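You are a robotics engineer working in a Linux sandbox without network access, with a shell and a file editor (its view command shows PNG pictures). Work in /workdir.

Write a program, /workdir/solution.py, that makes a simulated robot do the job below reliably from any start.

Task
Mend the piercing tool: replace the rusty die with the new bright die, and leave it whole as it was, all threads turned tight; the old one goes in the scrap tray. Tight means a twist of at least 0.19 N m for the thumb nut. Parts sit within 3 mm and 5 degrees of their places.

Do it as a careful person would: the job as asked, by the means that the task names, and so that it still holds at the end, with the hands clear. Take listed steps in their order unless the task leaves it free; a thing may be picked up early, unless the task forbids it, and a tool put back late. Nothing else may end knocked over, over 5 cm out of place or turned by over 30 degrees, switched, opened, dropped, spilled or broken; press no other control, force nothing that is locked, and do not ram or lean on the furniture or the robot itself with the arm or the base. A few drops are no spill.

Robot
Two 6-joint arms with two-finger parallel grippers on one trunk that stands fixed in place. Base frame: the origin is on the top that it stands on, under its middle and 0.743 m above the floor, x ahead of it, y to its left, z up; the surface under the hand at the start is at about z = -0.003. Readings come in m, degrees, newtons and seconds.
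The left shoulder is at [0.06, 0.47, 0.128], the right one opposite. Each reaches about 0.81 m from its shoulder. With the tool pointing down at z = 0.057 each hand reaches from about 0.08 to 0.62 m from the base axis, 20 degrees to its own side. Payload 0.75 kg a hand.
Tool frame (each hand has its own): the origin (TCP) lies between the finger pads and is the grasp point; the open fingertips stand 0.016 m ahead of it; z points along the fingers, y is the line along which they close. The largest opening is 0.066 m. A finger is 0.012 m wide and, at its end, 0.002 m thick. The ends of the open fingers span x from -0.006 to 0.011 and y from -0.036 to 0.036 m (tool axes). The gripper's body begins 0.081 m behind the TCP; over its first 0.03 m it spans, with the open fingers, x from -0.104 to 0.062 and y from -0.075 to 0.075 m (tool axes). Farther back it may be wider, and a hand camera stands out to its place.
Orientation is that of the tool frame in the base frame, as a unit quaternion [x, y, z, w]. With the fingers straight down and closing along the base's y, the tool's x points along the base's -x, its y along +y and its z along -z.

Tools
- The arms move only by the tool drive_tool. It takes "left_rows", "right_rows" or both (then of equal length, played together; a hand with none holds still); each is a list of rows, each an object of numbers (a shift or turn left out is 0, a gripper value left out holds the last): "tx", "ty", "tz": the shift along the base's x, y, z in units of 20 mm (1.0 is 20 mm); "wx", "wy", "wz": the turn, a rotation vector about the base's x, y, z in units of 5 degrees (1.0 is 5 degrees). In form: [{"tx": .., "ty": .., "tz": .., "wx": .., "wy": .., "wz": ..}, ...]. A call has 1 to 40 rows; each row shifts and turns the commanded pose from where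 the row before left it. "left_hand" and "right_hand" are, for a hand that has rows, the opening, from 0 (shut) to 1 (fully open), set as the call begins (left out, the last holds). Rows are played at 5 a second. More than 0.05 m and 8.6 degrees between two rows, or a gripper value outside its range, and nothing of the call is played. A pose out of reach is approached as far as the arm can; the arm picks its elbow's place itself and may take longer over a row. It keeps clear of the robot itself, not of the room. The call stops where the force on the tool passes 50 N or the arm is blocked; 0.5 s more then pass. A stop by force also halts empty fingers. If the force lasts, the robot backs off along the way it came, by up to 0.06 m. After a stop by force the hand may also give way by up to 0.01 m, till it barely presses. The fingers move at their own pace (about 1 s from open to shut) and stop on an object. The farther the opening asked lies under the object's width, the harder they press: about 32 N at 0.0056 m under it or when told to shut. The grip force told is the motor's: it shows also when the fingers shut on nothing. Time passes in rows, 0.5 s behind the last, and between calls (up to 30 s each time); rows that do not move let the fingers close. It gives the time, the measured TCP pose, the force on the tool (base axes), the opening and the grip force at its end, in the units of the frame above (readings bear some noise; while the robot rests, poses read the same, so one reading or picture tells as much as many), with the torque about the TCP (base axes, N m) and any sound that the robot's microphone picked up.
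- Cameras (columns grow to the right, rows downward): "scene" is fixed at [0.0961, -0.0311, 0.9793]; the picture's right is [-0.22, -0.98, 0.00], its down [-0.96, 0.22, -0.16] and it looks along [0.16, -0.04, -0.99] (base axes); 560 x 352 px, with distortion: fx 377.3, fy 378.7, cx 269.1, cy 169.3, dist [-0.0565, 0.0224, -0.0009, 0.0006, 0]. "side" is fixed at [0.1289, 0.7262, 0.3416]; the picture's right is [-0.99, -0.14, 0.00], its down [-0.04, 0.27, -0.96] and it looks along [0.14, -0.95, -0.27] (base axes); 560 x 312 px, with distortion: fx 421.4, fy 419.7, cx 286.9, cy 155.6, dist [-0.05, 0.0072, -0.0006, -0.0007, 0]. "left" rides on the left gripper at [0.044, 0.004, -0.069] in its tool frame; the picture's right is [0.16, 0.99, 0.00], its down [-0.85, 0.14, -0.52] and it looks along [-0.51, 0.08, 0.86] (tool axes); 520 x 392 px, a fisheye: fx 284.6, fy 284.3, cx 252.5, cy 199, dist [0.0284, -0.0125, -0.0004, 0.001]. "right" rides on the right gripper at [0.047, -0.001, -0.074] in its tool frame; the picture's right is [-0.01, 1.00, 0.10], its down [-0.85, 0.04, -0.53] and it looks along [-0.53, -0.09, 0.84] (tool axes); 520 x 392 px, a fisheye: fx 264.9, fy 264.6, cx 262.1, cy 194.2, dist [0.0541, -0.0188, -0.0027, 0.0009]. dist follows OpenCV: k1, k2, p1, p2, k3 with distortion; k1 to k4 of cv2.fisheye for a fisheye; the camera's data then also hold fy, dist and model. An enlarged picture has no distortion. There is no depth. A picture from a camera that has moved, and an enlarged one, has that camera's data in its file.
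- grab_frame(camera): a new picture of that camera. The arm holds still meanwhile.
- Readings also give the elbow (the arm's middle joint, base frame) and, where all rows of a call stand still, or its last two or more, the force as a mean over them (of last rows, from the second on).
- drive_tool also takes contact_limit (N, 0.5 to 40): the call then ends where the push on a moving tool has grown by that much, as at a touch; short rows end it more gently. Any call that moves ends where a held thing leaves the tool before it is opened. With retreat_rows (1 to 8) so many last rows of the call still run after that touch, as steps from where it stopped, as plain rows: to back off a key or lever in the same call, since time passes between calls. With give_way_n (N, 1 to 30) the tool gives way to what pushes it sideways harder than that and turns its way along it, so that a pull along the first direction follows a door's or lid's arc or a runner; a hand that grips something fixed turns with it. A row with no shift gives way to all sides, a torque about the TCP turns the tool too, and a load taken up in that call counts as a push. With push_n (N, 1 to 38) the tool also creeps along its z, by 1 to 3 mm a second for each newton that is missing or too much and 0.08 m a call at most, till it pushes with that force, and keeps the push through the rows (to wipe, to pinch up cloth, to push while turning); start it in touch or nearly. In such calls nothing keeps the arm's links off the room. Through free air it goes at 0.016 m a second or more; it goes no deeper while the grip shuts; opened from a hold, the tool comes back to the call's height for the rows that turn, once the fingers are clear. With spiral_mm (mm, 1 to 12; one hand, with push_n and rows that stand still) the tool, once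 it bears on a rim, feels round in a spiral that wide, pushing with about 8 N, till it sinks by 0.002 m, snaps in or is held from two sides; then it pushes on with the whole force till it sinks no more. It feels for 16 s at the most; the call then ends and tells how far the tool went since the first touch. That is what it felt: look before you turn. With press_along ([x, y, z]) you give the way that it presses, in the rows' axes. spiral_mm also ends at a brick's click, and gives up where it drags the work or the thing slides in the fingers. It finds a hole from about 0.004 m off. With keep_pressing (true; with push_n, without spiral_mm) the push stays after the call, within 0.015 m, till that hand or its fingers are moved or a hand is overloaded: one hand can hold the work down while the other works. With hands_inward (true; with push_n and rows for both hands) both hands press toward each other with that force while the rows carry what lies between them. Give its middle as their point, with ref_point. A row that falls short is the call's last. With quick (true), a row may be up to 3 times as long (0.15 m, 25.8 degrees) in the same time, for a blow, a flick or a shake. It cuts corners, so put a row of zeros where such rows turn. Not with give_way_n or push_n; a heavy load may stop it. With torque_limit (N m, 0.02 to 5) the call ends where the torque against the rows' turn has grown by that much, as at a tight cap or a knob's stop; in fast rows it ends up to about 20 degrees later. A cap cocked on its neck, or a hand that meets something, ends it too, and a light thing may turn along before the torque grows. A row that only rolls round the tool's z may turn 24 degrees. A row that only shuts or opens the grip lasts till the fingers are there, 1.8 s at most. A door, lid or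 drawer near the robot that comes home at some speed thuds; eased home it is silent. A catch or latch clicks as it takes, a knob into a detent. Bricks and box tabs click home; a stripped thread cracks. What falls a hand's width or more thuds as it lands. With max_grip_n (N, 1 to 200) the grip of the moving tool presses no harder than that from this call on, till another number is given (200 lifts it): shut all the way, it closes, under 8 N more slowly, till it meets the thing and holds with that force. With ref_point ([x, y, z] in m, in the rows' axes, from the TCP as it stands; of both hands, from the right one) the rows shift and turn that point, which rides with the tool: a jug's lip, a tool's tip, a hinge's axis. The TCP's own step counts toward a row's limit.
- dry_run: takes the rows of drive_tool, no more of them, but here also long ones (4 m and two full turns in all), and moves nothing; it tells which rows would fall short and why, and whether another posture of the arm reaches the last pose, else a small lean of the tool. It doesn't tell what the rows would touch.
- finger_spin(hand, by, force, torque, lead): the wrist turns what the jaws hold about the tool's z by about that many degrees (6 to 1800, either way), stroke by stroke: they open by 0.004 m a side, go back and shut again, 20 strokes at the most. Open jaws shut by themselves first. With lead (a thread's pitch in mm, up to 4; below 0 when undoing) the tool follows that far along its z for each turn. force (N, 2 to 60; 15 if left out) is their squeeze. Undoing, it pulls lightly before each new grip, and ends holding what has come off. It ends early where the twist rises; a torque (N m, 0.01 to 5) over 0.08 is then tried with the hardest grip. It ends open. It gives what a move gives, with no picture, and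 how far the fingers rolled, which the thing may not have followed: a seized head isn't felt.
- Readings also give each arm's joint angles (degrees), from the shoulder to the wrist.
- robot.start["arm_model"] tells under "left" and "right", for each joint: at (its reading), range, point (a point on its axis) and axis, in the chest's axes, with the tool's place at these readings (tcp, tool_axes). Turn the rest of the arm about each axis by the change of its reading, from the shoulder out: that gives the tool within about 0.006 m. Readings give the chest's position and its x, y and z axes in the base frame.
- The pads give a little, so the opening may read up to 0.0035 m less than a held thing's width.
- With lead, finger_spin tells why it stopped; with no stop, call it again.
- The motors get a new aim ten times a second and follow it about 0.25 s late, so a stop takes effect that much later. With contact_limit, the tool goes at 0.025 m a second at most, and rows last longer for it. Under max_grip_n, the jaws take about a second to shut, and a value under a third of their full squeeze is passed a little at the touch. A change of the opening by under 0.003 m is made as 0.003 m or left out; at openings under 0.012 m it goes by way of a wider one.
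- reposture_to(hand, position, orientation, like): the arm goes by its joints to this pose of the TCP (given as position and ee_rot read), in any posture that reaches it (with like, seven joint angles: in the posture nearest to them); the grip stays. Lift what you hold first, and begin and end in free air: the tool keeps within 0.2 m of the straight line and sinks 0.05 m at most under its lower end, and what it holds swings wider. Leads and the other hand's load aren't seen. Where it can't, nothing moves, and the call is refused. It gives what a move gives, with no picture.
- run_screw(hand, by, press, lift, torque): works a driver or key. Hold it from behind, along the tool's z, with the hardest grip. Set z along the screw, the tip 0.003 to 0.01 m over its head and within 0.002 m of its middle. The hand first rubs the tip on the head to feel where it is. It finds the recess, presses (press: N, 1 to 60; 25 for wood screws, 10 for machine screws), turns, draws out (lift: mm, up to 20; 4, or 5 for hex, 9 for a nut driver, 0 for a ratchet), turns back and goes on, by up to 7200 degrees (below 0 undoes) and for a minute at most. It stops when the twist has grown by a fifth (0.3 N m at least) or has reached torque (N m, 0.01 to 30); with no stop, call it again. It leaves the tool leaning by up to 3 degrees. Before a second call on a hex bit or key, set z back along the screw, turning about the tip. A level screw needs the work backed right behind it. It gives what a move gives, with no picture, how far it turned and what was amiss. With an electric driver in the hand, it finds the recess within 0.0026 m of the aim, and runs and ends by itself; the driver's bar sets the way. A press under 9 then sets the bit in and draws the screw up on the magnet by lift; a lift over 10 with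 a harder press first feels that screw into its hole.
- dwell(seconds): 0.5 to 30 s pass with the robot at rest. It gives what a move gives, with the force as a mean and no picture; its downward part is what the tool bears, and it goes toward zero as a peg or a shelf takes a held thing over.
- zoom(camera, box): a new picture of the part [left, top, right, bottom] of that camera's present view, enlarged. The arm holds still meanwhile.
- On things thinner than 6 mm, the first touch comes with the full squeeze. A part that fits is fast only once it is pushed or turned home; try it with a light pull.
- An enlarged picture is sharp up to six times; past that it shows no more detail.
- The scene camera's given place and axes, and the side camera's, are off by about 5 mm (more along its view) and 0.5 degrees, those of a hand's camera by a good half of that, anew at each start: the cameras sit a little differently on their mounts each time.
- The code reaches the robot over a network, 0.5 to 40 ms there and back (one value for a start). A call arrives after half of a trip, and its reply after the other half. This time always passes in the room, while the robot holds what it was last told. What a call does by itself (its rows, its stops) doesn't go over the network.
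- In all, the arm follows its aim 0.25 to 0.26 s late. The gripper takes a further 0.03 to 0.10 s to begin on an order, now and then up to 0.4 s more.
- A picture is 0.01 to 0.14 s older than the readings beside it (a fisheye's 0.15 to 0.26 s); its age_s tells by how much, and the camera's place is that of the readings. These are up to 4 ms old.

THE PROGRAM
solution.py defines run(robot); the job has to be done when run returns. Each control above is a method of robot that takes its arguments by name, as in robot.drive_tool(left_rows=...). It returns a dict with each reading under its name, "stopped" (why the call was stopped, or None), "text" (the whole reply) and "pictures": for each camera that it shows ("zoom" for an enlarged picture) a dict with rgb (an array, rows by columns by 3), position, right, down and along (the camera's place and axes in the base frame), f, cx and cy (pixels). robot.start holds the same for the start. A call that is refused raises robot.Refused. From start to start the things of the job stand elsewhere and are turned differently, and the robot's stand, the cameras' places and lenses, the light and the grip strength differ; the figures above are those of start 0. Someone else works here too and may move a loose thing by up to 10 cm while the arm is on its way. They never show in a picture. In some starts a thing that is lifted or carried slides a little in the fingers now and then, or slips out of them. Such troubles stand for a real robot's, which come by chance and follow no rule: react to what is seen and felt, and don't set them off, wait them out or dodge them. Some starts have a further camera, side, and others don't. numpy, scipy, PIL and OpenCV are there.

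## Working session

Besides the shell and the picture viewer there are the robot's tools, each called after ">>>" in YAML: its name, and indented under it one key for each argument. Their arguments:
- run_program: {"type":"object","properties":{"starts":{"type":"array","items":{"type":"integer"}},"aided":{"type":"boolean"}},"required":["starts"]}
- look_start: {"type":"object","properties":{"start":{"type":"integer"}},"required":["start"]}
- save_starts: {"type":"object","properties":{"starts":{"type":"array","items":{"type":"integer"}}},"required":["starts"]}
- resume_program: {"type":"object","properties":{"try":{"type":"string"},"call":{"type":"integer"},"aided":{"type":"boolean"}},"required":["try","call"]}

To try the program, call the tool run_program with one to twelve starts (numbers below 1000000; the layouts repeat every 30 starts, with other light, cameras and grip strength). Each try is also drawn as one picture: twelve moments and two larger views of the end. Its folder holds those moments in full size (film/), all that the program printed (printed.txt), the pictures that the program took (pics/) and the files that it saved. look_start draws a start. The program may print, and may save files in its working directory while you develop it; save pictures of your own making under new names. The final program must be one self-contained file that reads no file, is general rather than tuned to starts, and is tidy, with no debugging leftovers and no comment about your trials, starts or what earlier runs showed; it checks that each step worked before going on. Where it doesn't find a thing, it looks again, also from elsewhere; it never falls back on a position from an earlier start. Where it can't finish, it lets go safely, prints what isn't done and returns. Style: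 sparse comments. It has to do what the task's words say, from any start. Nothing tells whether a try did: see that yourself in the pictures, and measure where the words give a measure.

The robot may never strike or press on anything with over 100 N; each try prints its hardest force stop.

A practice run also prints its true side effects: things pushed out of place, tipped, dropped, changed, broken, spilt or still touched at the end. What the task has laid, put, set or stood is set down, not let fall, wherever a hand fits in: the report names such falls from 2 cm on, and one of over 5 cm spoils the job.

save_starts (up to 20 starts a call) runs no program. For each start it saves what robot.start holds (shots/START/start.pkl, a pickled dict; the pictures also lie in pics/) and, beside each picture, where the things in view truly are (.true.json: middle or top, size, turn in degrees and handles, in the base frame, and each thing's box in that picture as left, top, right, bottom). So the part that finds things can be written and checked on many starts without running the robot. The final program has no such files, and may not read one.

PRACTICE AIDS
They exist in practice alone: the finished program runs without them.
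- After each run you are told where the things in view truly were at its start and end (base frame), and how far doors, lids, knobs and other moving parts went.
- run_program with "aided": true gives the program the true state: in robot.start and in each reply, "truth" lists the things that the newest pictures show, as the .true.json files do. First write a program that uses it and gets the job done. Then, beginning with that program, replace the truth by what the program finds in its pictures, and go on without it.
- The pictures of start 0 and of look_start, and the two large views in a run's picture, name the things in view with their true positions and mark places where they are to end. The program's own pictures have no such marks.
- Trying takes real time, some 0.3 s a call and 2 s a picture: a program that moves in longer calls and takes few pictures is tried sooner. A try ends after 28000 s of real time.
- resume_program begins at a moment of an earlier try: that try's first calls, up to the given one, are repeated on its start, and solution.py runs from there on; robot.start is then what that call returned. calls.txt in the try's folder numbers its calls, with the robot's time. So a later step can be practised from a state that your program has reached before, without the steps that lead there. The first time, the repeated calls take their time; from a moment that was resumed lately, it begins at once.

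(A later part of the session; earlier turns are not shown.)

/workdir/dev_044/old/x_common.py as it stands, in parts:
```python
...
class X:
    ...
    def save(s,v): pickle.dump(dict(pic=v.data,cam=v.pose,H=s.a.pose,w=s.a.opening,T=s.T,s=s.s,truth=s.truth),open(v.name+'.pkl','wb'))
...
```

```bash
cd /workdir && cat dev/e_job.py
```

```text
# ---------------------------------------------------------------- seeing the bench

BENCH = -4 * MM
TRAY_RIM, TRAY_FLOOR = 29 * MM, 4 * MM
WORK_AREA = np.array([(-0.08, -0.6, BENCH), (0.56, 0.36, BENCH)])
REST = {"left": pose(DOWN, (0.25, 0.45, 0.28)), "right": pose(DOWN, (0.27, -0.47, 0.28))}
LEAFLET_FREE = 0.36
STATIONS = ((0.36, -0.44), (0.27, -0.26), (0.36, -0.17), (0.24, -0.02), (0.09, -0.17), (0.19, -0.32))
HAND_FIELD = np.array([(80, 0, 20), (0, 70, 20), (0, -70, 20), (-30, 0, 20)]) * MM
LOOSE = (4 * MM,) * 3 + (4 * DEG,) * 3
# A find is clear if so great a share of so many edge samples is met.
CLEAR, FULL_SIGHT = 0.72, 170


def box_round(points, margin):
    return np.vstack([points + margin * step for step in np.r_[np.eye(3)[:2], -np.eye(3)[:2]]])


def on_bench(point):
    return np.all((point[:2] > WORK_AREA[0, :2]) & (point[:2] < WORK_AREA[1, :2]))


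def tray_in(view):
    trays = [patch for patch in view.patches("red", BENCH + TRAY_RIM)
             if on_bench(patch.centre) and patch.sides.min() > 0.06 and 0.1 < patch.sides.max() < 0.24]
    return max(trays, key=lambda patch: patch.fill * patch.sides.prod(), default=None)


class Bench:
    """What the cameras have shown of the tool, its parts and the tray."""

    def __init__(self, robot, arm):
        self.robot, self.arm = robot, arm
        self.lenses = {name: View(robot.start["pictures"][name]) for name in ("scene", arm.side)}
        self.mount = inv(arm.read) @ self.lenses[arm.side].pose
        self.tool = self.tray = self.held = self.in_hand = None
        self.unit, self.base, self.parts, self.drawings = MM, Shape(), [], []

    def at(self, x, y, z, yaw=0.0):
        return self.tool @ flat(np.array([x, y, z]) * self.unit, yaw * DEG)

    def zoom(self, camera, points):
        lens = self.lenses[camera]
        pixels = lens.project(points)
        size = np.array([lens.width, lens.height])
        low = np.clip(pixels.min(0), 0, size - 30)
        high = np.clip(pixels.max(0), low + 30, size)
        return View(self.robot.zoom(camera=camera, box=[int(v) for v in (*low, *high)])["pictures"]["zoom"])

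    def scene_view(self, points=None):
        corners = np.array(list(product(*WORK_AREA.T)))
        return self.zoom("scene", corners if points is None else points)

    def hand_view(self, points=None):
        arm = self.arm
        if not arm.still:
            arm.wait()
        self.lenses[arm.side].pose = arm.pose @ self.mount
        view = self.zoom(arm.side, carry(arm.pose, HAND_FIELD) if points is None else points)
        view.pose = arm.pose @ self.mount
        view.cover = finger_bulk(arm.opening).at(arm.pose)
        return view

    def others(self, but):
        return [part for part in self.parts if part not in (but, self.held) and not part.lost]

    def solids(self, but=None):
        return sum((part.shape.bulk().at(part.pose) for part in self.others(but)), self.base.bulk().at(self.tool))

    def tray_walls(self):
        walls = Shape()
        if self.tray is None:
            return walls
        x, y = self.tray.sides / 2
        for side in (-1, 1):
            walls.prism(rectangle(*sorted((side * x, side * (x - 6 * MM))), -y, y), -TRAY_RIM, 2 * MM)
            walls.prism(rectangle(-x, x, *sorted((side * y, side * (y - 6 * MM)))), -TRAY_RIM, 2 * MM)
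        return walls.at(self.tray.pose)

    def ground(self, point, but):
        """The height of what stands on the bench at this point."""
        solids = self.solids(but)
        heights = BENCH + np.arange(70) * MM
        return next((z for z in heights[::-1] if solids.room(np.array([[*point[:2], z]])) < 0), BENCH)

    def visit(self, x, y):
        """Yields the hand's camera high over this point, or as near to it as is safe."""
        arm, place = self.arm, np.array([min(x, LEAFLET_FREE), y, 0.16])
        reach = np.clip(norm((place - arm.shoulder)[:2]), 0.2, 0.5)
        station = flat(arm.shoulder * (1, 1, 0), arm.bearing(place)) @ pose(DOWN, (reach, 0, place[2]))
        if arm.spans(station) and arm.passes([station]):
            arm.move(station, opening=None if self.held else FULL_OPENING)
            yield self.hand_view

    def lookouts(self, nearby=False):
        """Brings the arm into position for one look after the other; yields the camera to use."""
        arm = self.arm
        if arm.pose[2, 3] < 0.12:
            arm.move(shift(z=0.125 - arm.pose[2, 3]) @ arm.pose)
        if nearby:
            yield from self.visit(*arm.pose[:2, 3])
        arm.move(REST[arm.side] if self.held is None else shift(z=-0.16) @ REST[arm.side])
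        yield self.scene_view
        for station in STATIONS:
            yield from self.visit(*station)

    def find_tool(self, camera):
        model = base_shape() + plate_shape().at(shift(z=PLATE_SEAT)) + die_shape().bulk().at(shift(z=POCKET_FLOOR))
        for x in STUDS:
            model += nut_shape().bulk().at(shift(x, 0, NUT_SEAT + 1))
        nuts = [patch.centre for patch in camera().patches("brass", BENCH + 63 * MM)
                if on_bench(patch.centre) and 14 * MM < patch.sides.min() and patch.sides.max() < 45 * MM]
        pairs = [(a, b) for a, b in combinations(nuts, 2) if 72 * MM < norm(a - b) < 96 * MM]
        for a, b in sorted(pairs, key=lambda pair: pair[0][0] + pair[1][0])[:3]:
            size = norm(a - b) / np.ptp(STUDS)
            guess = flat(((a + b) / 2) * (1, 1, 0) + UP * BENCH, np.arctan2(*(a - b)[1::-1]))
            view = camera(box_round(np.array([a, b]), 0.085))
            guesses = [guess @ spin(turn * DEG) for turn in (0, 180, -2, 2, 178, 182)]
            fit = match(view, model.at(np.eye(4), size), guesses, (4 * MM, 4 * MM, 0, 0, 0, 2 * DEG, 0.03), 0.012)
            if fit and fit.share > 0.68:
                self.tool, self.unit = fit.pose, size * fit.size
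                self.base = base_shape().at(np.eye(4), self.unit)
                return True
        return False

    def find_tray(self, camera):
        view = camera()
        if self.held:
            view.blank(box_round(carry(self.arm.pose @ self.in_hand, self.held.shape.points), 3 * MM))
        tray = tray_in(view)
        self.tray = tray or self.tray
        return tray is not None

    def find_drawings(self):
        """Notes where the leaflet shows parts, so that these are not taken for real ones."""
        front = max(LEAFLET_FREE, self.tool[0, 3] + 0.12)
        view = self.scene_view(np.array(list(product((front, 0.65), (-0.45, 0.1), [BENCH]))))
        self.drawings = [patch.centre for colour in ("blue", "brass") for patch in view.patches(colour, BENCH)
                         if patch.centre[0] > front and patch.sides.min() > 12 * MM and patch.fill > 0.6]

    def on_leaflet(self, point):
        return any(point[0] - x > 0.4 * abs(point[1] - y) - 0.035 for x, y, _ in self.drawings)

    def find(self, part, camera, within=np.inf):
        """Looks for a part by its colour and shape, no farther than `within` from its last place."""
        def distance(patch):
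            return norm(view.on_level(view.project(patch.centre), part.place[2]) - part.place)

        def unlikeness(patch):
            return norm(np.log(np.sort(patch.sides) / part.size[1::-1])) - patch.fill + distance(patch)

        def close_look(place):
            pixel = view.project(place)
            for _ in range(3):
                ground = self.ground(place, part)
                place = view.on_level(pixel, ground + 0.7 * part.size[2])
            close = camera(box_round(place[None], 0.6 * part.size[0] + 0.015))
            close.cover += self.solids(part).at(shift(z=-3 * MM))
            fit = self.examine(part, close, close.project(place), ground)
            if not self.credible(part, close, fit):
                return None
            fit.share *= min(1.0, len(fit.weights) / FULL_SIGHT)
            return fit

        part.lost, view = True, camera()
        patches = [patch for patch in view.patches(part.colour, BENCH + part.size[2])
                   if on_bench(patch.centre) and not self.on_leaflet(patch.centre)
                   and patch.sides.min() > 0.3 * part.size[1] and distance(patch) < within]
        places = [patch.centre for patch in sorted(patches, key=unlikeness)[:5]]
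        fit = best_fit(map(close_look, places if within == np.inf else places[:2] + [part.place]), CLEAR)
        if fit:
            part.seen_at(fit.pose)
            part.clear = fit.share > CLEAR
        return fit is not None

    def examine(self, part, view, pixel, ground):
        """The best fit at this pixel of the part, lying in any way that it can."""
        props = self.solids(part) + self.tray_walls()
        freedom = np.array(LOOSE) * (1, 1, 1, 2, 2, 2)

        def resting(T):
            height = -carry(T, part.shape.points - part.middle)[:, 2].min()
            return pose(T, view.on_level(pixel, ground + height)) @ shift(*-part.middle)

        def best(fallen):
            def lies(T):
                return part.balances(T, fallen) or props.room(carry(T, part.shape.points[::7])) < 8 * MM

            fit = match(view, part.shape, filter(lies, map(resting, part.attitudes(fallen))), freedom, 0.02)
            groups = part.lookalikes(fit.pose) if fit else []
            fit = best_fit((match(view, part.shape, guesses, freedom, 0.01) for guesses in groups), 1)
            return fit if fit and lies(fit.pose) else None

        return best_fit(map(best, (False, True)), 0.97)

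    def credible(self, part, view, fit):
        """Whether a fit is good enough, has the part's colour and does not show the part's twin."""
        if not fit or fit.share < (0.65 if fit.pose[2, 2] > 0.8 else 0.6):
            return False
        middle = carry(fit.pose, part.middle)
        inside, around = (view.colours(middle + reach * (fit.edges.points - middle)) for reach in (0.5, 1.4))
        colour = np.median(inside, 0)
        if part.colour == ("bright" if colour.min() < 0.68 * colour.max() else "rust"):
            return False
        if part.colour in HUES and fit.share < 0.85 and np.any(tinted(inside[None], part.colour), 0).mean() < 0.4:
            return False
        if part.colour == "bright" and part.lost and tilt_of(fit.pose) > 25 * DEG:
            if np.percentile(inside, 75) < 1.3 * np.median(around):
                return False
        return all(norm(middle - twin.place) > part.size[2] for twin in self.others(part) if twin.period == part.period)

    def search(self, name, find, nearby=False):
        if not any(find(camera) for camera in self.lookouts(nearby)):
            raise Trouble(f"the {name} is nowhere to be seen")

    def look_for(self, part, nearby):
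        def find(camera):
            if not (self.find(part, camera) and (part.clear and part.place[0] < LEAFLET_FREE or self.confirms(part))):
                part.pose, part.lost = last, True
            return not part.lost

        last, part.lost = part.pose, True
        self.search(part.name, find, nearby)

    def confirms(self, part):
        """Looks from a second side, from which a drawing or a chance likeness would not be at the same place."""
        place = part.place
        aims = carry(flat(place, self.arm.bearing(place)), [(-0.05, -0.04, 0), (-0.05, 0.04, 0)])
        x, y, _ = max(aims, key=lambda aim: norm(aim - self.arm.pose[:3, 3]))
        return any(self.visit(x, y)) and self.sight(part, 0.02) and norm((part.place - place)[:2]) < 0.02

    def calibrate(self):
        """Finds from the fingertips how the camera sits on the hand."""
        edges = finger_edges(self.arm.opening)
        view = self.hand_view(box_round(carry(self.arm.pose, edges.points), 5 * MM))
        view.cover = Shape()
        guesses = [self.arm.pose @ shift(z=z * MM) for z in (0, -2, 2, -4, 4, -6, 6, -9, 9)]
        fit = match(view, edges, guesses, (4 * MM,) * 3, 0.01)
        if not fit or fit.share < 0.75:
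            raise Trouble("the hand's camera does not show the fingertips")
        self.mount = inv(fit.pose) @ view.pose

    def locate(self):
        """Finds from the tool's base where the hand truly is."""
        view = self.hand_view()
        hand = self.arm.pose
        if self.held:
            view.cover += self.held.shape.bulk().at(hand @ self.in_hand)
        model = self.base + self.solids().at(inv(self.tool))
        far = (moved(self.tool, (0, 0, z * MM, x * DEG, y * DEG, yaw * DEG)) for z in (0, -12, 12)
               for yaw in (0, -3, 3, -6, 6, -9, 9) for x, y in product((0, -4, 4), repeat=2))
        searches = ([self.tool], np.array(LOOSE) * 0.3, 0.008), (far, LOOSE, 0.04)
        fit = best_fit((match(view, model, *search) for search in searches), 0.75)
        if not fit or fit.share < 0.55:
            raise Trouble("the hand's camera does not show the tool")
        self.arm.error = gap(self.tool @ inv(fit.pose) @ hand, self.arm.read)

    def sight(self, part, span=0.01):
        """Measures the pose of a part near where it is thought to be."""
        guess = part.pose = self.arm.pose @ self.in_hand if part is self.held else part.pose
        view = self.hand_view(box_round(carry(guess, part.shape.points), span * 0.7))
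        view.cover += self.solids(part).at(shift(z=-1 * MM))
        near = part.all_ways(guess) if part.round else [guess @ spin(turn * DEG) for turn in (0, -4, 4)]
        fits = (match(view, part.shape, guesses, LOOSE, span) for guesses in (near, self.wider(part, guess)))
        fit = best_fit(fits, 0.86)
        if not self.credible(part, view, fit):
            return False
        part.seen_at(fit.pose)
        if part is self.held:
            self.in_hand = inv(self.arm.pose) @ part.pose
        return True

    def wider(self, part, guess):
        closing = guess[:3, :3].T @ self.arm.pose[:3, 1]
        tilts = (0, -6, 6, -13, 13, -22, 22) if part is self.held else (0,)
        for z, tilt in product((0, -4, 4, -8), tilts):
            T = shift(z=z * MM) @ part.turned(guess, pose(rot(closing * tilt * DEG)))
            yield from [T] if part is self.held and not part.round else part.all_ways(T)


# ---------------------------------------------------------------- the job

LEANS = np.array([-46, -32, 0, 20, 35]) * DEG
SWINGS = [*map(lean, np.linspace(LEANS[0], LEANS[-1], 42)), *(pose(rot((roll * DEG, 0, 0))) for roll in (-38, 38))]
STROKE = 160 * DEG
COARSE_TURN, FINE_TURN = 7 * DEG, 2 * DEG
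TIGHT, TIGHT_ENOUGH = 0.38, 0.24


def righting(in_hand):
    """How near to upright a swing of the hand can bring its load, and that swing."""
    top = DOWN @ in_hand[:3, 2]
    misses = [np.arccos(np.clip(swing[2, :3] @ top, -1, 1)) + 0.1 * tilt_of(swing) for swing in SWINGS]
    return min(misses), SWINGS[np.argmin(misses)]


class Job:
    def __init__(self, robot):
        self.robot = robot
        self.arm = Arm(robot, "right")
        self.bench = Bench(robot, self.arm)
        self.setbacks = 0

    def list_parts(self):
        at, size = self.bench.at, self.bench.unit

        def part(name, shape, colour, period, grip_height, x, z, free):
< truncated lines 310-485 >
... = part.lead_in + 6 * MM if part.sits(part.lead_in) else 10 * MM
        if arm.lift(height) < height - 7 * MM:
            raise Trouble(f"the {part.name} does not come up")

    def sight(self, part, span):
        if not (self.bench.sight(part, span) or self.bench.find(part, self.bench.hand_view, 0.03)):
            raise Trouble(f"the {part.name} is not where it was")

    def check_hold(self, part):
        if self.arm.opening < 8 * MM:
            raise Trouble(f"the {part.name} is not in the fingers")
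        if not self.bench.sight(part, 0.007):
            if self.setbacks % 3 == 2:
                self.turn_up(part)
            raise Trouble(f"the {part.name} cannot be made out in the fingers")

    def let_go(self):
        arm, bench = self.arm, self.bench
        arm.wait(opening=arm.opening + 10 * MM)
        if bench.held:
            bench.held.pose, bench.held = arm.pose @ bench.in_hand, None
        arm.move(arm.pose @ shift(z=-25 * MM), pace=8 * MM)

    def crowding(self, points, wanted):
        """By how many millimetres the points are too near the tray or the waiting bright die."""
        loose, die = self.bench.tray_walls(), self.bright
        if die is not self.bench.held and not die.lost and not die.sits():
            loose += die.shape.at(die.pose)
        return max(0, wanted - loose.room(points)) / MM

    def put_aside(self, part):
        arm, bench = self.arm, self.bench
        self.check_hold(part)
        options = []
        for rank, spot in enumerate(part.spots):
            if part.round:
                spot = spot @ spin(yaw_of(bench.at(0, 0, 0, 180) @ pose(DOWN) @ bench.in_hand) - yaw_of(spot))
            crowding = self.crowding(carry(spot, part.shape.points), 30 * MM)
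            options.append((rank / 2 + crowding, spot @ inv(bench.in_hand), arm.opening + 10 * MM, spot))
        hand, _, spot = self.choose(options, part)
        self.travel(hand)
        bench.locate()
        self.check_hold(part)
        hand = spot @ inv(bench.in_hand)
        arm.settle(shift(z=20 * MM) @ hand, 1.2 * MM, 3 * MM, 1.5 * DEG)
        arm.settle(shift(z=4 * MM) @ hand, 1.2 * MM, 1.5 * MM, 1.5 * DEG)
        if arm.lower(hand, push=5) > 5 * MM:
            part.spots.append(part.spots.pop(0))
            raise Trouble(f"something lies under the {part.name}")
        self.let_go()
        self.sight(part, 0.008)

    def ensure_suits(self, part):
        self.check_hold(part)
        if not self.suits(part, self.bench.in_hand):
            self.put_aside(part)
            raise Trouble(f"the {part.name} needs another grip")

    def insert(self, part):
        arm, bench = self.arm, self.bench
        self.ensure_suits(part)
        self.travel(part.seat @ inv(bench.in_hand))
        arm.settle(shift(z=part.lead_in + 14 * MM) @ part.seat @ inv(bench.in_hand), 1.5 * MM, 2 * MM, 1.5 * DEG)
        bench.locate()
        for aside in [(0, 0), (0, 0), *circle((0, 0), 0.8 * MM, 5)]:
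            arm.settle(shift(z=part.lead_in + 5 * MM) @ part.seat @ inv(bench.in_hand), 1 * MM, 1.5 * MM)
            self.ensure_suits(part)
            bench.locate()
            hand = part.seat @ shift(*aside) @ inv(bench.in_hand)
            arm.settle(shift(z=part.lead_in + 2.5 * MM) @ hand, 0.4 * MM, turn=0.5 * DEG)
            if arm.work_in(hand):
                break
            arm.lift(hand[2, 3] + part.lead_in + 6 * MM - arm.pose[2, 3])
            self.check_hold(part)
        else:
            raise Trouble(f"the {part.name} does not go in")
        self.let_go()
        bench.locate()
        self.sight(part, 0.006)
        if not part.sits():
            raise Trouble(f"the {part.name} does not sit right")

    def bearing_on(self, spot, turn, swing):
        """The pose in which a hand that is turned and swung like this sets its load on the spot."""
        hand = spin(self.arm.bearing(spot) + turn) @ swing @ pose(DOWN)
        load = carry(hand @ self.bench.in_hand, self.bench.held.middle)
        return pose(hand, spot - (*load[:2], carry(hand, self.outline())[:, 2].min()))

    def set_down(self, hand):
        self.travel(hand)
        self.arm.settle(shift(z=14 * MM) @ hand, 4 * MM, 4 * MM, 3 * DEG)
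        self.arm.lower(hand, beyond=15 * MM, push=5)
        self.let_go()
        self.arm.move(shift(z=0.04) @ self.arm.pose)

    def turn_up(self, part):
        """Swings the hand over, so that a part that lay on a wrong face is set down nearer to upright."""
        arm, bench = self.arm, self.bench
        swing = righting(bench.in_hand)[1]
        spots = [bench.at(x, y, 0)[:3, 3] for x, y in ((90, -115), (170, -70), (0, -120), (190, 40), (-170, 30))]
        spots.sort(key=lambda spot: spot[0] < arm.shoulder[0])
        options = [(rank + self.crowding(spot[None], 70 * MM) + abs(np.cos(2 * turn)),
                    self.bearing_on(spot, turn, swing), arm.opening + 10 * MM)
                   for (rank, spot), turn in product(enumerate(spots), np.arange(-7, 8) * 22.5 * DEG)]
        self.set_down(self.choose(options, part)[0])
        part.lost = True

    def over_tray(self):
        """The hand's pose that puts the held die on the tray's floor, the more leaning the farther the reach."""
        spot = self.bench.tray.innermost() + UP * (TRAY_FLOOR - TRAY_RIM)
        options = [((tilt + abs(turn)) / 10, self.bearing_on(spot, turn * DEG, lean(-tilt * DEG)),
                    self.arm.opening + 10 * MM) for tilt, turn in product(range(0, 56, 5), (0, -25, 25))]
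        return self.choose(options, self.rusty)[0]

    def scrap(self, die):
        bench = self.bench
        self.check_hold(die)
        for _ in range(4):
            expected = bench.tray.centre
            self.travel(self.over_tray())
            if not bench.find_tray(bench.hand_view) or bench.tray.inset(bench.tray.innermost()) < 0.038:
                bench.search("scrap tray", bench.find_tray, nearby=self.setbacks % 2)
            elif norm(bench.tray.centre - expected) < 0.05:
                break
        else:
            raise Trouble("the hand does not get over the scrap tray")
        self.set_down(self.over_tray())
        if not self.scrapped(bench.hand_view):
            self.sight(die, 0.02)
            if bench.tray.inset(die.place) < 5 * MM:
                raise Trouble("the rusty die is not in the scrap tray")

    def scrapped(self, camera):
        view = camera()
        tray = tray_in(view)
        return tray and any(15 * MM < die.sides.min() and die.sides.max() < 80 * MM and tray.inset(die.centre) > 10 * MM
                            for die in view.patches("rust", BENCH + TRAY_FLOOR + self.rusty.size[2]))

    # ------------------------------------------------------------ the thumb nuts

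    def on_stud(self, nut, wrist, height):
        """The hand's pose round a nut that stands so high over its seat, with the wrist at this angle."""
        place = carry(nut.seat, UP * (height + nut.grip_height + TIP))
        hand = flat(place, self.arm.bearing(place)) @ pose(DOWN)
        return hand @ spin(wrist - self.arm.inverse(moved(hand, -self.arm.error))[5])

    def height_of(self, nut):
        if not self.bench.sight(nut, 0.005):
            raise Trouble(f"the {nut.name} is not on its stud")
        return nut.pose[2, 3] - nut.seat[2, 3]

    def grip_on_stud(self, nut, wrist):
        arm = self.arm
        opening = nut.size[0] + 16 * MM
        if norm(carry(inv(nut.pose), arm.pose[:3, 3]) - UP * (nut.grip_height + TIP)) < 8 * MM:
            arm.wait(opening=opening)
            arm.roll_to(wrist)
        else:
            self.travel(self.on_stud(nut, wrist, 30 * MM), opening=opening)
            self.bench.locate()
            arm.settle(self.on_stud(nut, wrist, self.height_of(nut) + 16 * MM), 1.5 * MM, 2 * MM, 1.5 * DEG)
            self.bench.locate()
        height = self.height_of(nut)
        arm.settle(self.on_stud(nut, wrist, height), 0.7 * MM)
        arm.shut()
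        if abs(arm.opening - nut.size[0]) > 3.5 * MM:
            raise Trouble(f"the fingers missed the {nut.name}")
        return height

    def comes_away(self):
        """Pulls lightly; if the nut holds, the pull is taken off again."""
        arm = self.arm
        here, aim = arm.pose, arm.aim
        arm.move(shift(z=7 * MM) @ here, free=False, pace=4 * MM)
        if arm.pose[2, 3] - here[2, 3] > 2.5 * MM:
            return True
        arm.send(arm.path(arm.aim, aim, 0.02))
        return False

    def unscrew(self, nut):
        arm, bench = self.arm, self.bench
        for _ in range(16):
            self.grip_on_stud(nut, STROKE)
            in_hand = inv(arm.pose) @ nut.pose
            arm.roll_to(-STROKE)
            if self.comes_away():
                bench.held, bench.in_hand = nut, in_hand
                arm.lift(5 * MM)
                return
            nut.pose = shift(z=PITCH * MM * STROKE / np.pi) @ nut.pose
        raise Trouble(f"the {nut.name} does not come off")

    def start_thread(self, nut):
        arm, bench = self.arm, self.bench
        self.ensure_suits(nut)
        self.travel(self.on_stud(nut, -STROKE, nut.lead_in + 15 * MM))
        for aside in [(0, 0), (0, 0), *circle((0, 0), 1 * MM, 4)]:
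            bench.locate()
            arm.settle(self.on_stud(nut, -STROKE, nut.lead_in + 10 * MM), 1 * MM, 1.5 * MM)
            self.ensure_suits(nut)
            bench.locate()
            hand = self.on_stud(nut, -STROKE, 0)
            hand[:3, 3] += carry(nut.seat, (*aside, nut.lead_in)) - (hand @ bench.in_hand)[:3, 3]
            arm.settle(shift(z=3 * MM) @ hand, 0.4 * MM)
            arm.lower(hand, beyond=0)
            arm.roll_to(STROKE)
            self.idle_torques = [arm.value("torque")[2]]
            if not self.comes_away():
                nut.pose, bench.held = arm.pose @ bench.in_hand, None
                return
            arm.lift(5 * MM)
            arm.roll_to(-STROKE)
        raise Trouble(f"the {nut.name} does not take the thread")

    def twist(self):
        return self.arm.value("torque")[2] - np.clip(np.median(self.idle_torques), 0, 0.3)

    def tighten(self, nut):
        """Runs the nut down, its last turn step by step, until the twist is reached."""
        arm = self.arm
        for _ in range(14):
            height = self.grip_on_stud(nut, -STROKE)
            free = (height - 1.5 * MM) / (PITCH * MM) * 360 * DEG
            if free > 20 * DEG:
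                arm.roll_to(min(free - STROKE, STROKE))
                self.idle_torques.append(arm.value("torque")[2])
            nut.pose = shift(z=-np.clip(height, 0, PITCH * MM * STROKE / np.pi)) @ nut.pose
            twists, step = [], FINE_TURN
            while arm.angles[5] < STROKE - 2 * DEG and len(twists) < 16 and max(twists, default=0) < TIGHT:
                arm.roll(step)
                twists = twists + [self.twist()] if self.twist() > 0.1 else []
                step = FINE_TURN if twists else COARSE_TURN
            if len(twists) == 16 or max(twists, default=0) >= TIGHT:
                arm.wait()
                if min(twists[-1], self.twist()) > TIGHT_ENOUGH:
                    return self.let_go()
        raise Trouble(f"the {nut.name} does not get tight")

    # ------------------------------------------------------------ the sequence

    def recover(self):
        """Brings hand and knowledge into a state from which a step can be tried again."""
        arm, bench = self.arm, self.bench
        arm.wait()
        if bench.held and arm.opening < 8 * MM:
            bench.held.pose, bench.held.lost, bench.held = arm.pose @ bench.in_hand, True, None
        if not bench.held:
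            arm.wait(opening=max(arm.opening + 8 * MM, 40 * MM))
        arm.move(self.route(arm.pose)[0], pace=8 * MM)

    def attempt(self, step, *arguments, tries=4):
        for self.setbacks in range(tries):
            try:
                return step(*arguments)
            except Trouble:
                if self.setbacks == tries - 1:
                    raise
                with suppress(Trouble):
                    self.recover()

    def bring(self, part, deliver):
        def step():
            for _ in range(5):
                if self.bench.held is not part:
                    self.take(part)
                if part.upright or part is self.rusty:
                    return deliver(part)
                self.turn_up(part)
            raise Trouble(f"the {part.name} does not come upright")

        self.attempt(step, tries=10)

    def take_off_nuts(self):
        for nut in self.nuts:
            self.attempt(self.unscrew, nut)
            self.bring(nut, self.put_aside)

    def discard_rusty_die(self):
        try:
            self.bring(self.rusty, self.scrap)
        except Trouble:
            self.recover()
            if self.bench.held or not any(map(self.scrapped, self.bench.lookouts())):
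                raise

    def put_on_nuts(self):
        for nut in self.nuts:
            self.bring(nut, self.start_thread)
            self.attempt(self.tighten, nut)

    def inspect(self):
        self.travel(self.bench.at(0, 15, 110, 90) @ pose(DOWN), opening=FULL_OPENING)
        self.bench.locate()
        for part in self.nuts:
            if not (self.bench.sight(part, 0.005) and part.sits(2 * MM)):
                raise Trouble(f"the {part.name} does not sit right")

    def withdraw(self):
        arm = self.arm
        if self.bench.held:
            with suppress(Trouble):
                self.put_aside(self.bench.held)
        if self.bench.held:
            with suppress(Trouble):
                arm.lower(pose(arm.pose, (*arm.pose[:2, 3], BENCH + TIP)))
        with suppress(Trouble):
            self.let_go()
        with suppress(Trouble):
            self.travel(REST["right"])

    def run(self):
        steps = [("finding the tool, the bright die and the tray", lambda: self.attempt(self.survey, tries=1)),
                 ("taking off the thumb nuts", self.take_off_nuts),
                 ("lifting off the stripper plate", lambda: self.bring(self.plate, self.put_aside)),
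                 ("putting the rusty die in the scrap tray", self.discard_rusty_die),
                 ("fitting the bright die", lambda: self.bring(self.bright, self.insert)),
                 ("putting back the stripper plate", lambda: self.bring(self.plate, self.insert)),
                 ("tightening the thumb nuts", self.put_on_nuts),
                 ("the last check", lambda: self.attempt(self.inspect, tries=2))]
        try:
            while steps:
                steps[0][1]()
                steps.pop(0)
            print("Done: the bright die is fitted, both nuts are tight and the rusty die is in the scrap tray.")
        except (Trouble, self.robot.Refused) as trouble:
            print(f"Stopped: {trouble}. Not done: {'; '.join(name for name, _ in steps)}.")
        finally:
            self.withdraw()


def run(robot):
    Job(robot).run()
```

>>> run_program:
  starts: [500,501,502,503,504,505,506,507,508,509,510,511]

```text
start 500: the program ran to its end; ended at 789 s after 721 calls; force stops 0; side effects: none; picture: runs/046_start500/film.png
truly, at the start (base frame, m): bright die middle [0.305, -0.139, 0.003], turned 174.0 degrees; stripper plate middle [0.159, -0.122, 0.036], turned -94.0 degrees; thumb nut middle [0.162, -0.081, 0.05], turned 23.0 degrees; thumb nut middle [0.156, -0.163, 0.05], turned -94.0 degrees; rusty die middle [0.159, -0.122, 0.021], turned -94.0 degrees; scrap tray top [0.202, 0.147, -0.002], turned -103.0 degrees; tool leaflet middle [0.469, -0.241, 0.119], turned -87.0 degrees; die bench bin middle [0.585, 0.471, 0.023], turned -100.0 degrees
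truly, at the end (base frame, m): bright die middle [0.159, -0.122, 0.021], turned -94.0 degrees; stripper plate middle [0.159, -0.122, 0.036], turned -94.0 degrees; thumb nut middle [0.162, -0.081, 0.05], turned 63.0 degrees; thumb nut middle [0.156, -0.163, 0.05], turned 139.0 degrees; rusty die middle [0.207, 0.143, 0.007], turned -110.0 degrees; scrap tray top [0.203, 0.148, -0.002], turned -103.0 degrees; tool leaflet middle [0.469, -0.241, 0.119], turned -87.0 degrees; scrap tray middle [0.203, 0.148, 0.009], turned -103.0 degrees; die bench bin middle [0.585, 0.471, 0.023], turned -100.0 degrees
Done: the bright die is fitted, both nuts are tight and the rusty die is in the scrap tray.

start 501: the program ran to its end; ended at 699 s after 686 calls; force stops 0; side effects: none; picture: runs/046_start501/film.png
truly, at the start (base frame, m): bright die middle [0.036, -0.178, 0.004], turned 27.0 degrees; stripper plate middle [0.203, -0.21, 0.038], turned -97.0 degrees; thumb nut middle [0.208, -0.17, 0.052], turned 176.0 degrees; thumb nut middle [0.198, -0.251, 0.051], turned -97.0 degrees; rusty die middle [0.203, -0.21, 0.022], turned -97.0 degrees; scrap tray top [0.268, 0.058, -0.001], turned -111.0 degrees; die bench bin middle [0.599, 0.324, 0.026], turned -52.0 degrees; tool leaflet middle [0.556, -0.243, 0.123], turned -97.0 degrees
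truly, at the end (base frame, m): bright die middle [0.203, -0.21, 0.022], turned -97.0 degrees; stripper plate middle [0.203, -0.21, 0.038], turned -97.0 degrees; thumb nut middle [0.208, -0.17, 0.051], turned -94.0 degrees; thumb nut middle [0.198, -0.251, 0.051], turned -58.0 degrees; rusty die middle [0.263, 0.046, 0.008], turned -110.0 degrees; scrap tray top [0.268, 0.058, -0.001], turned -111.0 degrees; tool leaflet middle [0.556, -0.243, 0.123], turned -97.0 degrees
Done: the bright die is fitted, both nuts are tight and the rusty die is in the scrap tray.

start 502: the program ran to its end; ended at 794 s after 740 calls; force stops 0; side effects: none; picture: runs/046_start502/film.png
truly, at the start (base frame, m): bright die middle [0.454, -0.1, 0.005], turned -65.0 degrees; stripper plate middle [0.299, -0.165, 0.04], turned -89.0 degrees; thumb nut middle [0.298, -0.123, 0.055], turned -159.0 degrees; thumb nut middle [0.299, -0.208, 0.055], turned 22.0 degrees; rusty die middle [0.299, -0.165, 0.024], turned -89.0 degrees; scrap tray top [0.241, 0.021, -0.001], turned -110.0 degrees; scrap tray middle [0.241, 0.021, 0.011], turned -110.0 degrees; tool leaflet middle [0.643, -0.247, 0.12], turned -85.0 degrees
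truly, at the end (base frame, m): bright die middle [0.298, -0.165, 0.024], turned -89.0 degrees; stripper plate middle [0.299, -0.165, 0.04], turned -89.0 degrees; thumb nut middle [0.298, -0.123, 0.054], turned -98.0 degrees; thumb nut middle [0.299, -0.208, 0.054], turned 87.0 degrees; rusty die middle [0.235, 0.002, 0.009], turned -111.0 degrees; scrap tray top [0.241, 0.021, -0.001], turned -110.0 degrees
Done: the bright die is fitted, both nuts are tight and the rusty die is in the scrap tray.

start 503: the program ran to its end; ended at 736 s after 710 calls; force stops 0; side effects: none; picture: runs/046_start503/film.png
truly, at the start (base frame, m): bright die middle [0.184, -0.355, 0.007], turned 8.0 degrees; stripper plate middle [0.318, -0.205, 0.041], turned -92.0 degrees; thumb nut middle [0.319, -0.164, 0.055], turned 162.0 degrees; thumb nut middle [0.316, -0.246, 0.056], turned 99.0 degrees; rusty die middle [0.318, -0.205, 0.025], turned -92.0 degrees; scrap tray top [0.233, 0.045, 0.002], turned -103.0 degrees; die bench bin middle [0.678, 0.329, 0.029], turned -72.0 degrees
truly, at the end (base frame, m): bright die middle [0.318, -0.205, 0.025], turned -92.0 degrees; stripper plate middle [0.318, -0.205, 0.041], turned -92.0 degrees; thumb nut middle [0.319, -0.164, 0.054], turned -157.0 degrees; thumb nut middle [0.316, -0.246, 0.054], turned 169.0 degrees; rusty die middle [0.229, 0.031, 0.011], turned -107.0 degrees; scrap tray top [0.233, 0.045, 0.002], turned -103.0 degrees
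Done: the bright die is fitted, both nuts are tight and the rusty die is in the scrap tray.

start 504: the program ran to its end; ended at 792 s after 763 calls; force stops 0; side effects: none; picture: runs/046_start504/film.png
truly, at the start (base frame, m): bright die middle [0.378, -0.243, 0.002], turned -110.0 degrees; stripper plate middle [0.321, -0.123, 0.036], turned -91.0 degrees; thumb nut middle [0.322, -0.081, 0.051], turned -91.0 degrees; thumb nut middle [0.32, -0.166, 0.051], turned -91.0 degrees; rusty die middle [0.321, -0.123, 0.02], turned -91.0 degrees; scrap tray top [0.38, 0.126, -0.004], turned -67.0 degrees; scrap tray middle [0.38, 0.126, 0.006], turned -67.0 degrees; tool leaflet middle [0.614, -0.235, 0.122], turned -78.0 degrees
truly, at the end (base frame, m): bright die middle [0.321, -0.123, 0.02], turned -91.0 degrees; stripper plate middle [0.321, -0.123, 0.036], turned -91.0 degrees; thumb nut middle [0.322, -0.081, 0.051], turned 171.0 degrees; thumb nut middle [0.32, -0.166, 0.051], turned 163.0 degrees; rusty die middle [0.374, 0.116, 0.005], turned -118.0 degrees; scrap tray top [0.38, 0.126, -0.004], turned -67.0 degrees
Done: the bright die is fitted, both nuts are tight and the rusty die is in the scrap tray.

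start 505: the program ran to its end; ended at 622 s after 617 calls; force stops 0; side effects: none; picture: runs/046_start505/film.png
truly, at the start (base frame, m): bright die middle [0.305, -0.415, 0.01], turned -137.0 degrees; stripper plate middle [0.308, -0.173, 0.039], turned -91.0 degrees; thumb nut middle [0.309, -0.134, 0.052], turned -91.0 degrees; thumb nut middle [0.308, -0.213, 0.052], turned -91.0 degrees; rusty die middle [0.308, -0.173, 0.024], turned -91.0 degrees; scrap tray top [0.363, 0.035, 0.001], turned -66.0 degrees; die bench bin middle [0.653, 0.413, 0.027], turned -106.0 degrees; tool leaflet middle [0.617, -0.196, 0.122], turned -109.0 degrees
truly, at the end (base frame, m): bright die middle [0.308, -0.173, 0.024], turned -91.0 degrees; stripper plate middle [0.309, -0.173, 0.039], turned -91.0 degrees; thumb nut middle [0.309, -0.134, 0.052], turned -65.0 degrees; thumb nut middle [0.308, -0.213, 0.052], turned -68.0 degrees; rusty die middle [0.37, 0.016, 0.01], turned -122.0 degrees; scrap tray top [0.363, 0.035, 0.001], turned -66.0 degrees
Done: the bright die is fitted, both nuts are tight and the rusty die is in the scrap tray.

start 506: the program ran to its end; ended at 753 s after 719 calls; force stops 0; side effects: none; picture: runs/046_start506/film.png
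truly, at the start (base frame, m): bright die middle [0.192, -0.066, 0.004], turned 102.0 degrees; stripper plate middle [0.299, -0.145, 0.038], turned -88.0 degrees; thumb nut middle [0.298, -0.104, 0.053], turned -82.0 degrees; thumb nut middle [0.301, -0.186, 0.051], turned -88.0 degrees; rusty die middle [0.299, -0.145, 0.022], turned -88.0 degrees; scrap tray top [0.252, 0.118, -0.002], turned -59.0 degrees; scrap tray middle [0.252, 0.118, 0.009], turned -59.0 degrees; tool leaflet middle [0.613, -0.184, 0.13], turned -85.0 degrees
truly, at the end (base frame, m): bright die middle [0.3, -0.145, 0.022], turned -88.0 degrees; stripper plate middle [0.3, -0.145, 0.038], turned -88.0 degrees; thumb nut middle [0.298, -0.104, 0.051], turned 136.0 degrees; thumb nut middle [0.301, -0.186, 0.051], turned 70.0 degrees; rusty die middle [0.262, 0.096, 0.008], turned -110.0 degrees; scrap tray top [0.252, 0.118, -0.002], turned -59.0 degrees; scrap tray middle [0.252, 0.118, 0.009], turned -59.0 degrees
Done: the bright die is fitted, both nuts are tight and the rusty die is in the scrap tray.

start 507: the program ran to its end; ended at 857 s after 809 calls; force stops 0; side effects: none; picture: runs/046_start507/film.png
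truly, at the start (base frame, m): bright die middle [0.017, -0.134, 0.004], turned 149.0 degrees; stripper plate middle [0.154, -0.06, 0.037], turned -93.0 degrees; thumb nut middle [0.156, -0.02, 0.05], turned -93.0 degrees; thumb nut middle [0.152, -0.099, 0.052], turned -35.0 degrees; rusty die middle [0.154, -0.06, 0.022], turned -93.0 degrees; scrap tray top [0.179, 0.195, -0.001], turned -100.0 degrees; tool leaflet middle [0.351, -0.094, 0.118], turned -88.0 degrees; scrap tray middle [0.179, 0.195, 0.009], turned -100.0 degrees
truly, at the end (base frame, m): bright die middle [0.154, -0.06, 0.022], turned -93.0 degrees; stripper plate middle [0.154, -0.059, 0.037], turned -93.0 degrees; thumb nut middle [0.156, -0.02, 0.05], turned 82.0 degrees; thumb nut middle [0.152, -0.099, 0.05], turned 174.0 degrees; rusty die middle [0.18, 0.191, 0.008], turned -100.0 degrees; scrap tray top [0.18, 0.196, -0.001], turned -100.0 degrees; die bench bin middle [0.52, 0.484, 0.024], turned -83.0 degrees; scrap tray middle [0.18, 0.196, 0.009], turned -100.0 degrees; tool leaflet middle [0.351, -0.094, 0.118], turned -88.0 degrees
Done: the bright die is fitted, both nuts are tight and the rusty die is in the scrap tray.

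start 508: the program ran to its end; ended at 689 s after 705 calls; force stops 0; side effects: none; picture: runs/046_start508/film.png
truly, at the start (base frame, m): bright die middle [0.052, -0.272, 0.008], turned -157.0 degrees; stripper plate middle [0.259, -0.211, 0.043], turned -96.0 degrees; thumb nut middle [0.263, -0.168, 0.057], turned -96.0 degrees; thumb nut middle [0.254, -0.253, 0.058], turned -125.0 degrees; rusty die middle [0.259, -0.211, 0.027], turned -96.0 degrees; scrap tray top [0.162, -0.087, 0.002], turned -104.0 degrees; tool leaflet middle [0.492, -0.282, 0.134], turned -86.0 degrees; die bench bin middle [0.684, 0.306, 0.026], turned -62.0 degrees; scrap tray middle [0.162, -0.087, 0.013], turned -104.0 degrees
truly, at the end (base frame, m): bright die middle [0.259, -0.21, 0.027], turned -96.0 degrees; stripper plate middle [0.259, -0.21, 0.043], turned -96.0 degrees; thumb nut middle [0.263, -0.168, 0.057], turned -40.0 degrees; thumb nut middle [0.254, -0.253, 0.057], turned -36.0 degrees; rusty die middle [0.16, -0.104, 0.012], turned -107.0 degrees; scrap tray top [0.163, -0.087, 0.002], turned -104.0 degrees; tool leaflet middle [0.492, -0.282, 0.134], turned -86.0 degrees
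Done: the bright die is fitted, both nuts are tight and the rusty die is in the scrap tray.

start 509: the program ran to its end; ended at 814 s after 781 calls; force stops 0; side effects: none; picture: runs/046_start509/film.png
truly, at the start (base frame, m): bright die middle [0.067, -0.258, 0.005], turned 115.0 degrees; stripper plate middle [0.227, -0.031, 0.039], turned -94.0 degrees; thumb nut middle [0.23, 0.011, 0.055], turned -83.0 degrees; thumb nut middle [0.223, -0.074, 0.055], turned -9.0 degrees; rusty die middle [0.227, -0.031, 0.023], turned -94.0 degrees; scrap tray top [0.214, 0.178, -0.001], turned -93.0 degrees; tool leaflet middle [0.443, -0.128, 0.126], turned -85.0 degrees; scrap tray middle [0.214, 0.178, 0.011], turned -93.0 degrees
truly, at the end (base frame, m): bright die middle [0.227, -0.031, 0.023], turned -94.0 degrees; stripper plate middle [0.227, -0.031, 0.039], turned -94.0 degrees; thumb nut middle [0.23, 0.011, 0.054], turned 56.0 degrees; thumb nut middle [0.223, -0.074, 0.054], turned 131.0 degrees; rusty die middle [0.218, 0.174, 0.009], turned -108.0 degrees; scrap tray top [0.214, 0.178, -0.001], turned -93.0 degrees; scrap tray middle [0.214, 0.178, 0.011], turned -93.0 degrees; tool leaflet middle [0.443, -0.128, 0.126], turned -85.0 degrees
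Done: the bright die is fitted, both nuts are tight and the rusty die is in the scrap tray.

start 510: the program ran to its end; ended at 799 s after 771 calls; force stops 0; side effects: none; picture: runs/046_start510/film.png
truly, at the start (base frame, m): bright die middle [0.409, -0.205, 0.006], turned 168.0 degrees; stripper plate middle [0.293, -0.108, 0.039], turned -94.0 degrees; thumb nut middle [0.296, -0.068, 0.052], turned -94.0 degrees; thumb nut middle [0.29, -0.147, 0.054], turned 5.0 degrees; rusty die middle [0.293, -0.108, 0.024], turned -94.0 degrees; scrap tray top [0.233, 0.076, 0.001], turned -131.0 degrees; scrap tray middle [0.233, 0.076, 0.012], turned -131.0 degrees; tool leaflet middle [0.607, -0.159, 0.138], turned -101.0 degrees
truly, at the end (base frame, m): bright die middle [0.294, -0.107, 0.024], turned -95.0 degrees; stripper plate middle [0.294, -0.107, 0.039], turned -95.0 degrees; thumb nut middle [0.296, -0.068, 0.052], turned -56.0 degrees; thumb nut middle [0.29, -0.147, 0.052], turned 108.0 degrees; rusty die middle [0.221, 0.062, 0.01], turned -107.0 degrees; scrap tray top [0.234, 0.076, 0.001], turned -131.0 degrees
Done: the bright die is fitted, both nuts are tight and the rusty die is in the scrap tray.

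start 511: the program ran to its end; ended at 697 s after 686 calls; force stops 0; side effects: none; picture: runs/046_start511/film.png
truly, at the start (base frame, m): bright die middle [0.079, -0.162, 0.01], turned 88.0 degrees; stripper plate middle [0.228, -0.171, 0.045], turned -95.0 degrees; thumb nut middle [0.232, -0.129, 0.06], turned 67.0 degrees; thumb nut middle [0.224, -0.213, 0.06], turned -45.0 degrees; rusty die middle [0.228, -0.171, 0.029], turned -95.0 degrees; scrap tray top [0.145, 0.055, 0.004], turned -89.0 degrees; die bench bin middle [0.618, 0.376, 0.029], turned -116.0 degrees; tool leaflet middle [0.545, -0.219, 0.143], turned -98.0 degrees
truly, at the end (base frame, m): bright die middle [0.228, -0.171, 0.029], turned -95.0 degrees; stripper plate middle [0.228, -0.171, 0.045], turned -95.0 degrees; thumb nut middle [0.232, -0.129, 0.059], turned 5.0 degrees; thumb nut middle [0.224, -0.213, 0.059], turned -60.0 degrees; rusty die middle [0.14, 0.032, 0.014], turned -101.0 degrees; scrap tray top [0.145, 0.055, 0.004], turned -89.0 degrees; tool leaflet middle [0.545, -0.219, 0.143], turned -98.0 degrees
Done: the bright die is fitted, both nuts are tight and the rusty die is in the scrap tray.
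```

```bash
cd /workdir && for d in runs/046_*; do echo $d zoom=$(grep -c zoom $d/calls.txt) $(ls $d); done; sed -n 1,5p runs/046_start507/calls.txt | cut -c1-300; tail -40 runs/046_start507/calls.txt | cut -c1-260
```

```text
runs/046_start500 zoom=104 calls.txt film film.png pics printed.txt solution.py
runs/046_start501 zoom=91 calls.txt film film.png pics printed.txt solution.py
runs/046_start502 zoom=98 calls.txt film film.png pics printed.txt solution.py
runs/046_start503 zoom=94 calls.txt film film.png pics printed.txt solution.py
runs/046_start504 zoom=101 calls.txt film film.png pics printed.txt solution.py
runs/046_start505 zoom=88 calls.txt film film.png pics printed.txt solution.py
runs/046_start506 zoom=94 calls.txt film film.png pics printed.txt solution.py
runs/046_start507 zoom=99 calls.txt film film.png pics printed.txt solution.py
runs/046_start508 zoom=93 calls.txt film film.png pics printed.txt solution.py
runs/046_start509 zoom=99 calls.txt film film.png pics printed.txt solution.py
runs/046_start510 zoom=97 calls.txt film film.png pics printed.txt solution.py
runs/046_start511 zoom=88 calls.txt film film.png pics printed.txt solution.py
1 3.2 s drive_tool
2 5.6 s drive_tool
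3 5.7 s zoom
4 5.8 s zoom
5 6.8 s drive_tool
770 822.3 s drive_tool
771 823.1 s drive_tool
772 823.8 s drive_tool
773 824.6 s drive_tool
774 825.3 s drive_tool
775 826.0 s drive_tool
776 826.9 s drive_tool
777 827.6 s drive_tool
778 828.4 s drive_tool
779 829.1 s drive_tool
780 829.9 s drive_tool
781 830.6 s drive_tool
782 831.4 s drive_tool
783 832.1 s drive_tool
784 832.9 s drive_tool
785 833.6 s drive_tool
786 834.4 s drive_tool
787 835.2 s drive_tool
788 836.0 s drive_tool
789 836.7 s drive_tool
790 837.5 s drive_tool
791 838.2 s drive_tool
792 839.0 s drive_tool
793 839.7 s drive_tool
794 840.4 s drive_tool
795 841.2 s drive_tool
796 841.9 s drive_tool
797 842.7 s drive_tool
798 843.4 s drive_tool
799 845.2 s drive_tool
800 846.8 s drive_tool
801 847.5 s drive_tool
802 849.5 s drive_tool
803 850.2 s drive_tool
804 850.3 s zoom
805 850.4 s zoom
806 850.7 s zoom
807 851.6 s drive_tool
808 853.1 s drive_tool
809 856.7 s drive_tool
```

View /workdir/runs/046_start507/film.png

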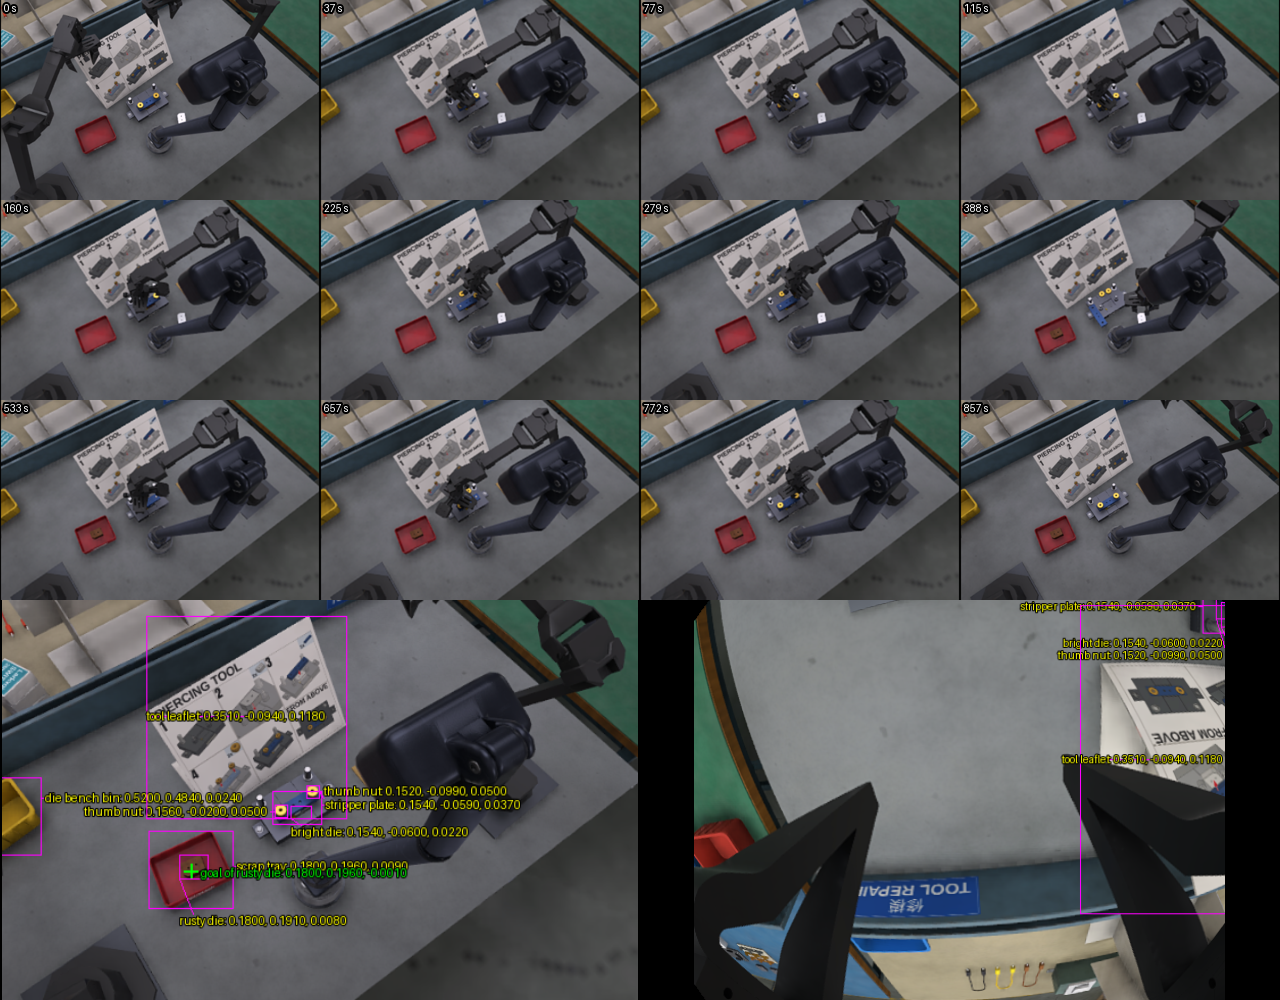

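```bash
cd /workdir && cat mont.py; ls runs/046_start500/pics | head -5; ls runs/046_start500/pics/*zoom*.png | wc -l; cat > zm.py <<'E'
import sys,glob
from PIL import Image, ImageDraw
fs=sorted(glob.glob(f'runs/{sys.argv[1]}/pics/*zoom*.png'))
w,h,c=150,112,12
im=Image.new('RGB',(w*c,h*((len(fs)+c-1)//c)))
for i,f in enumerate(fs):
    t=Image.open(f).convert('RGB'); t.thumbnail((w,h)); ImageDraw.Draw(t).text((2,2),f.split('/')[-1][:3],fill=(255,255,0))
    im.paste(t,(w*(i%c),h*(i//c)))
im.save(sys.argv[2])
E
python zm.py 046_start500 z500.png; python zm.py 046_start504 z504.png
```

```text
import sys
from PIL import Image, ImageDraw
def mont(files,out,cols=3,scale=1.0):
    ims=[Image.open(f).convert('RGB') for f in files]
    w=int(max(i.width for i in ims)*scale);h=int(max(i.height for i in ims)*scale)
    W=Image.new('RGB',(w*min(cols,len(ims)),h*((len(ims)+cols-1)//cols)))
    for k,i in enumerate(ims):
        i=i.resize((int(i.width*scale),int(i.height*scale)),Image.LANCZOS)
        ImageDraw.Draw(i).text((3,3),'/'.join(files[k].split('/')[-3:]),fill=(255,255,0))
        W.paste(i,(w*(k%cols),h*(k//cols)))
    W.save(out)
if __name__=='__main__':
    mont(sys.argv[4:],sys.argv[1],int(sys.argv[2]),float(sys.argv[3]))
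000_left.json
000_left.png
000_right.json
000_right.png
000_scene.json
104
```

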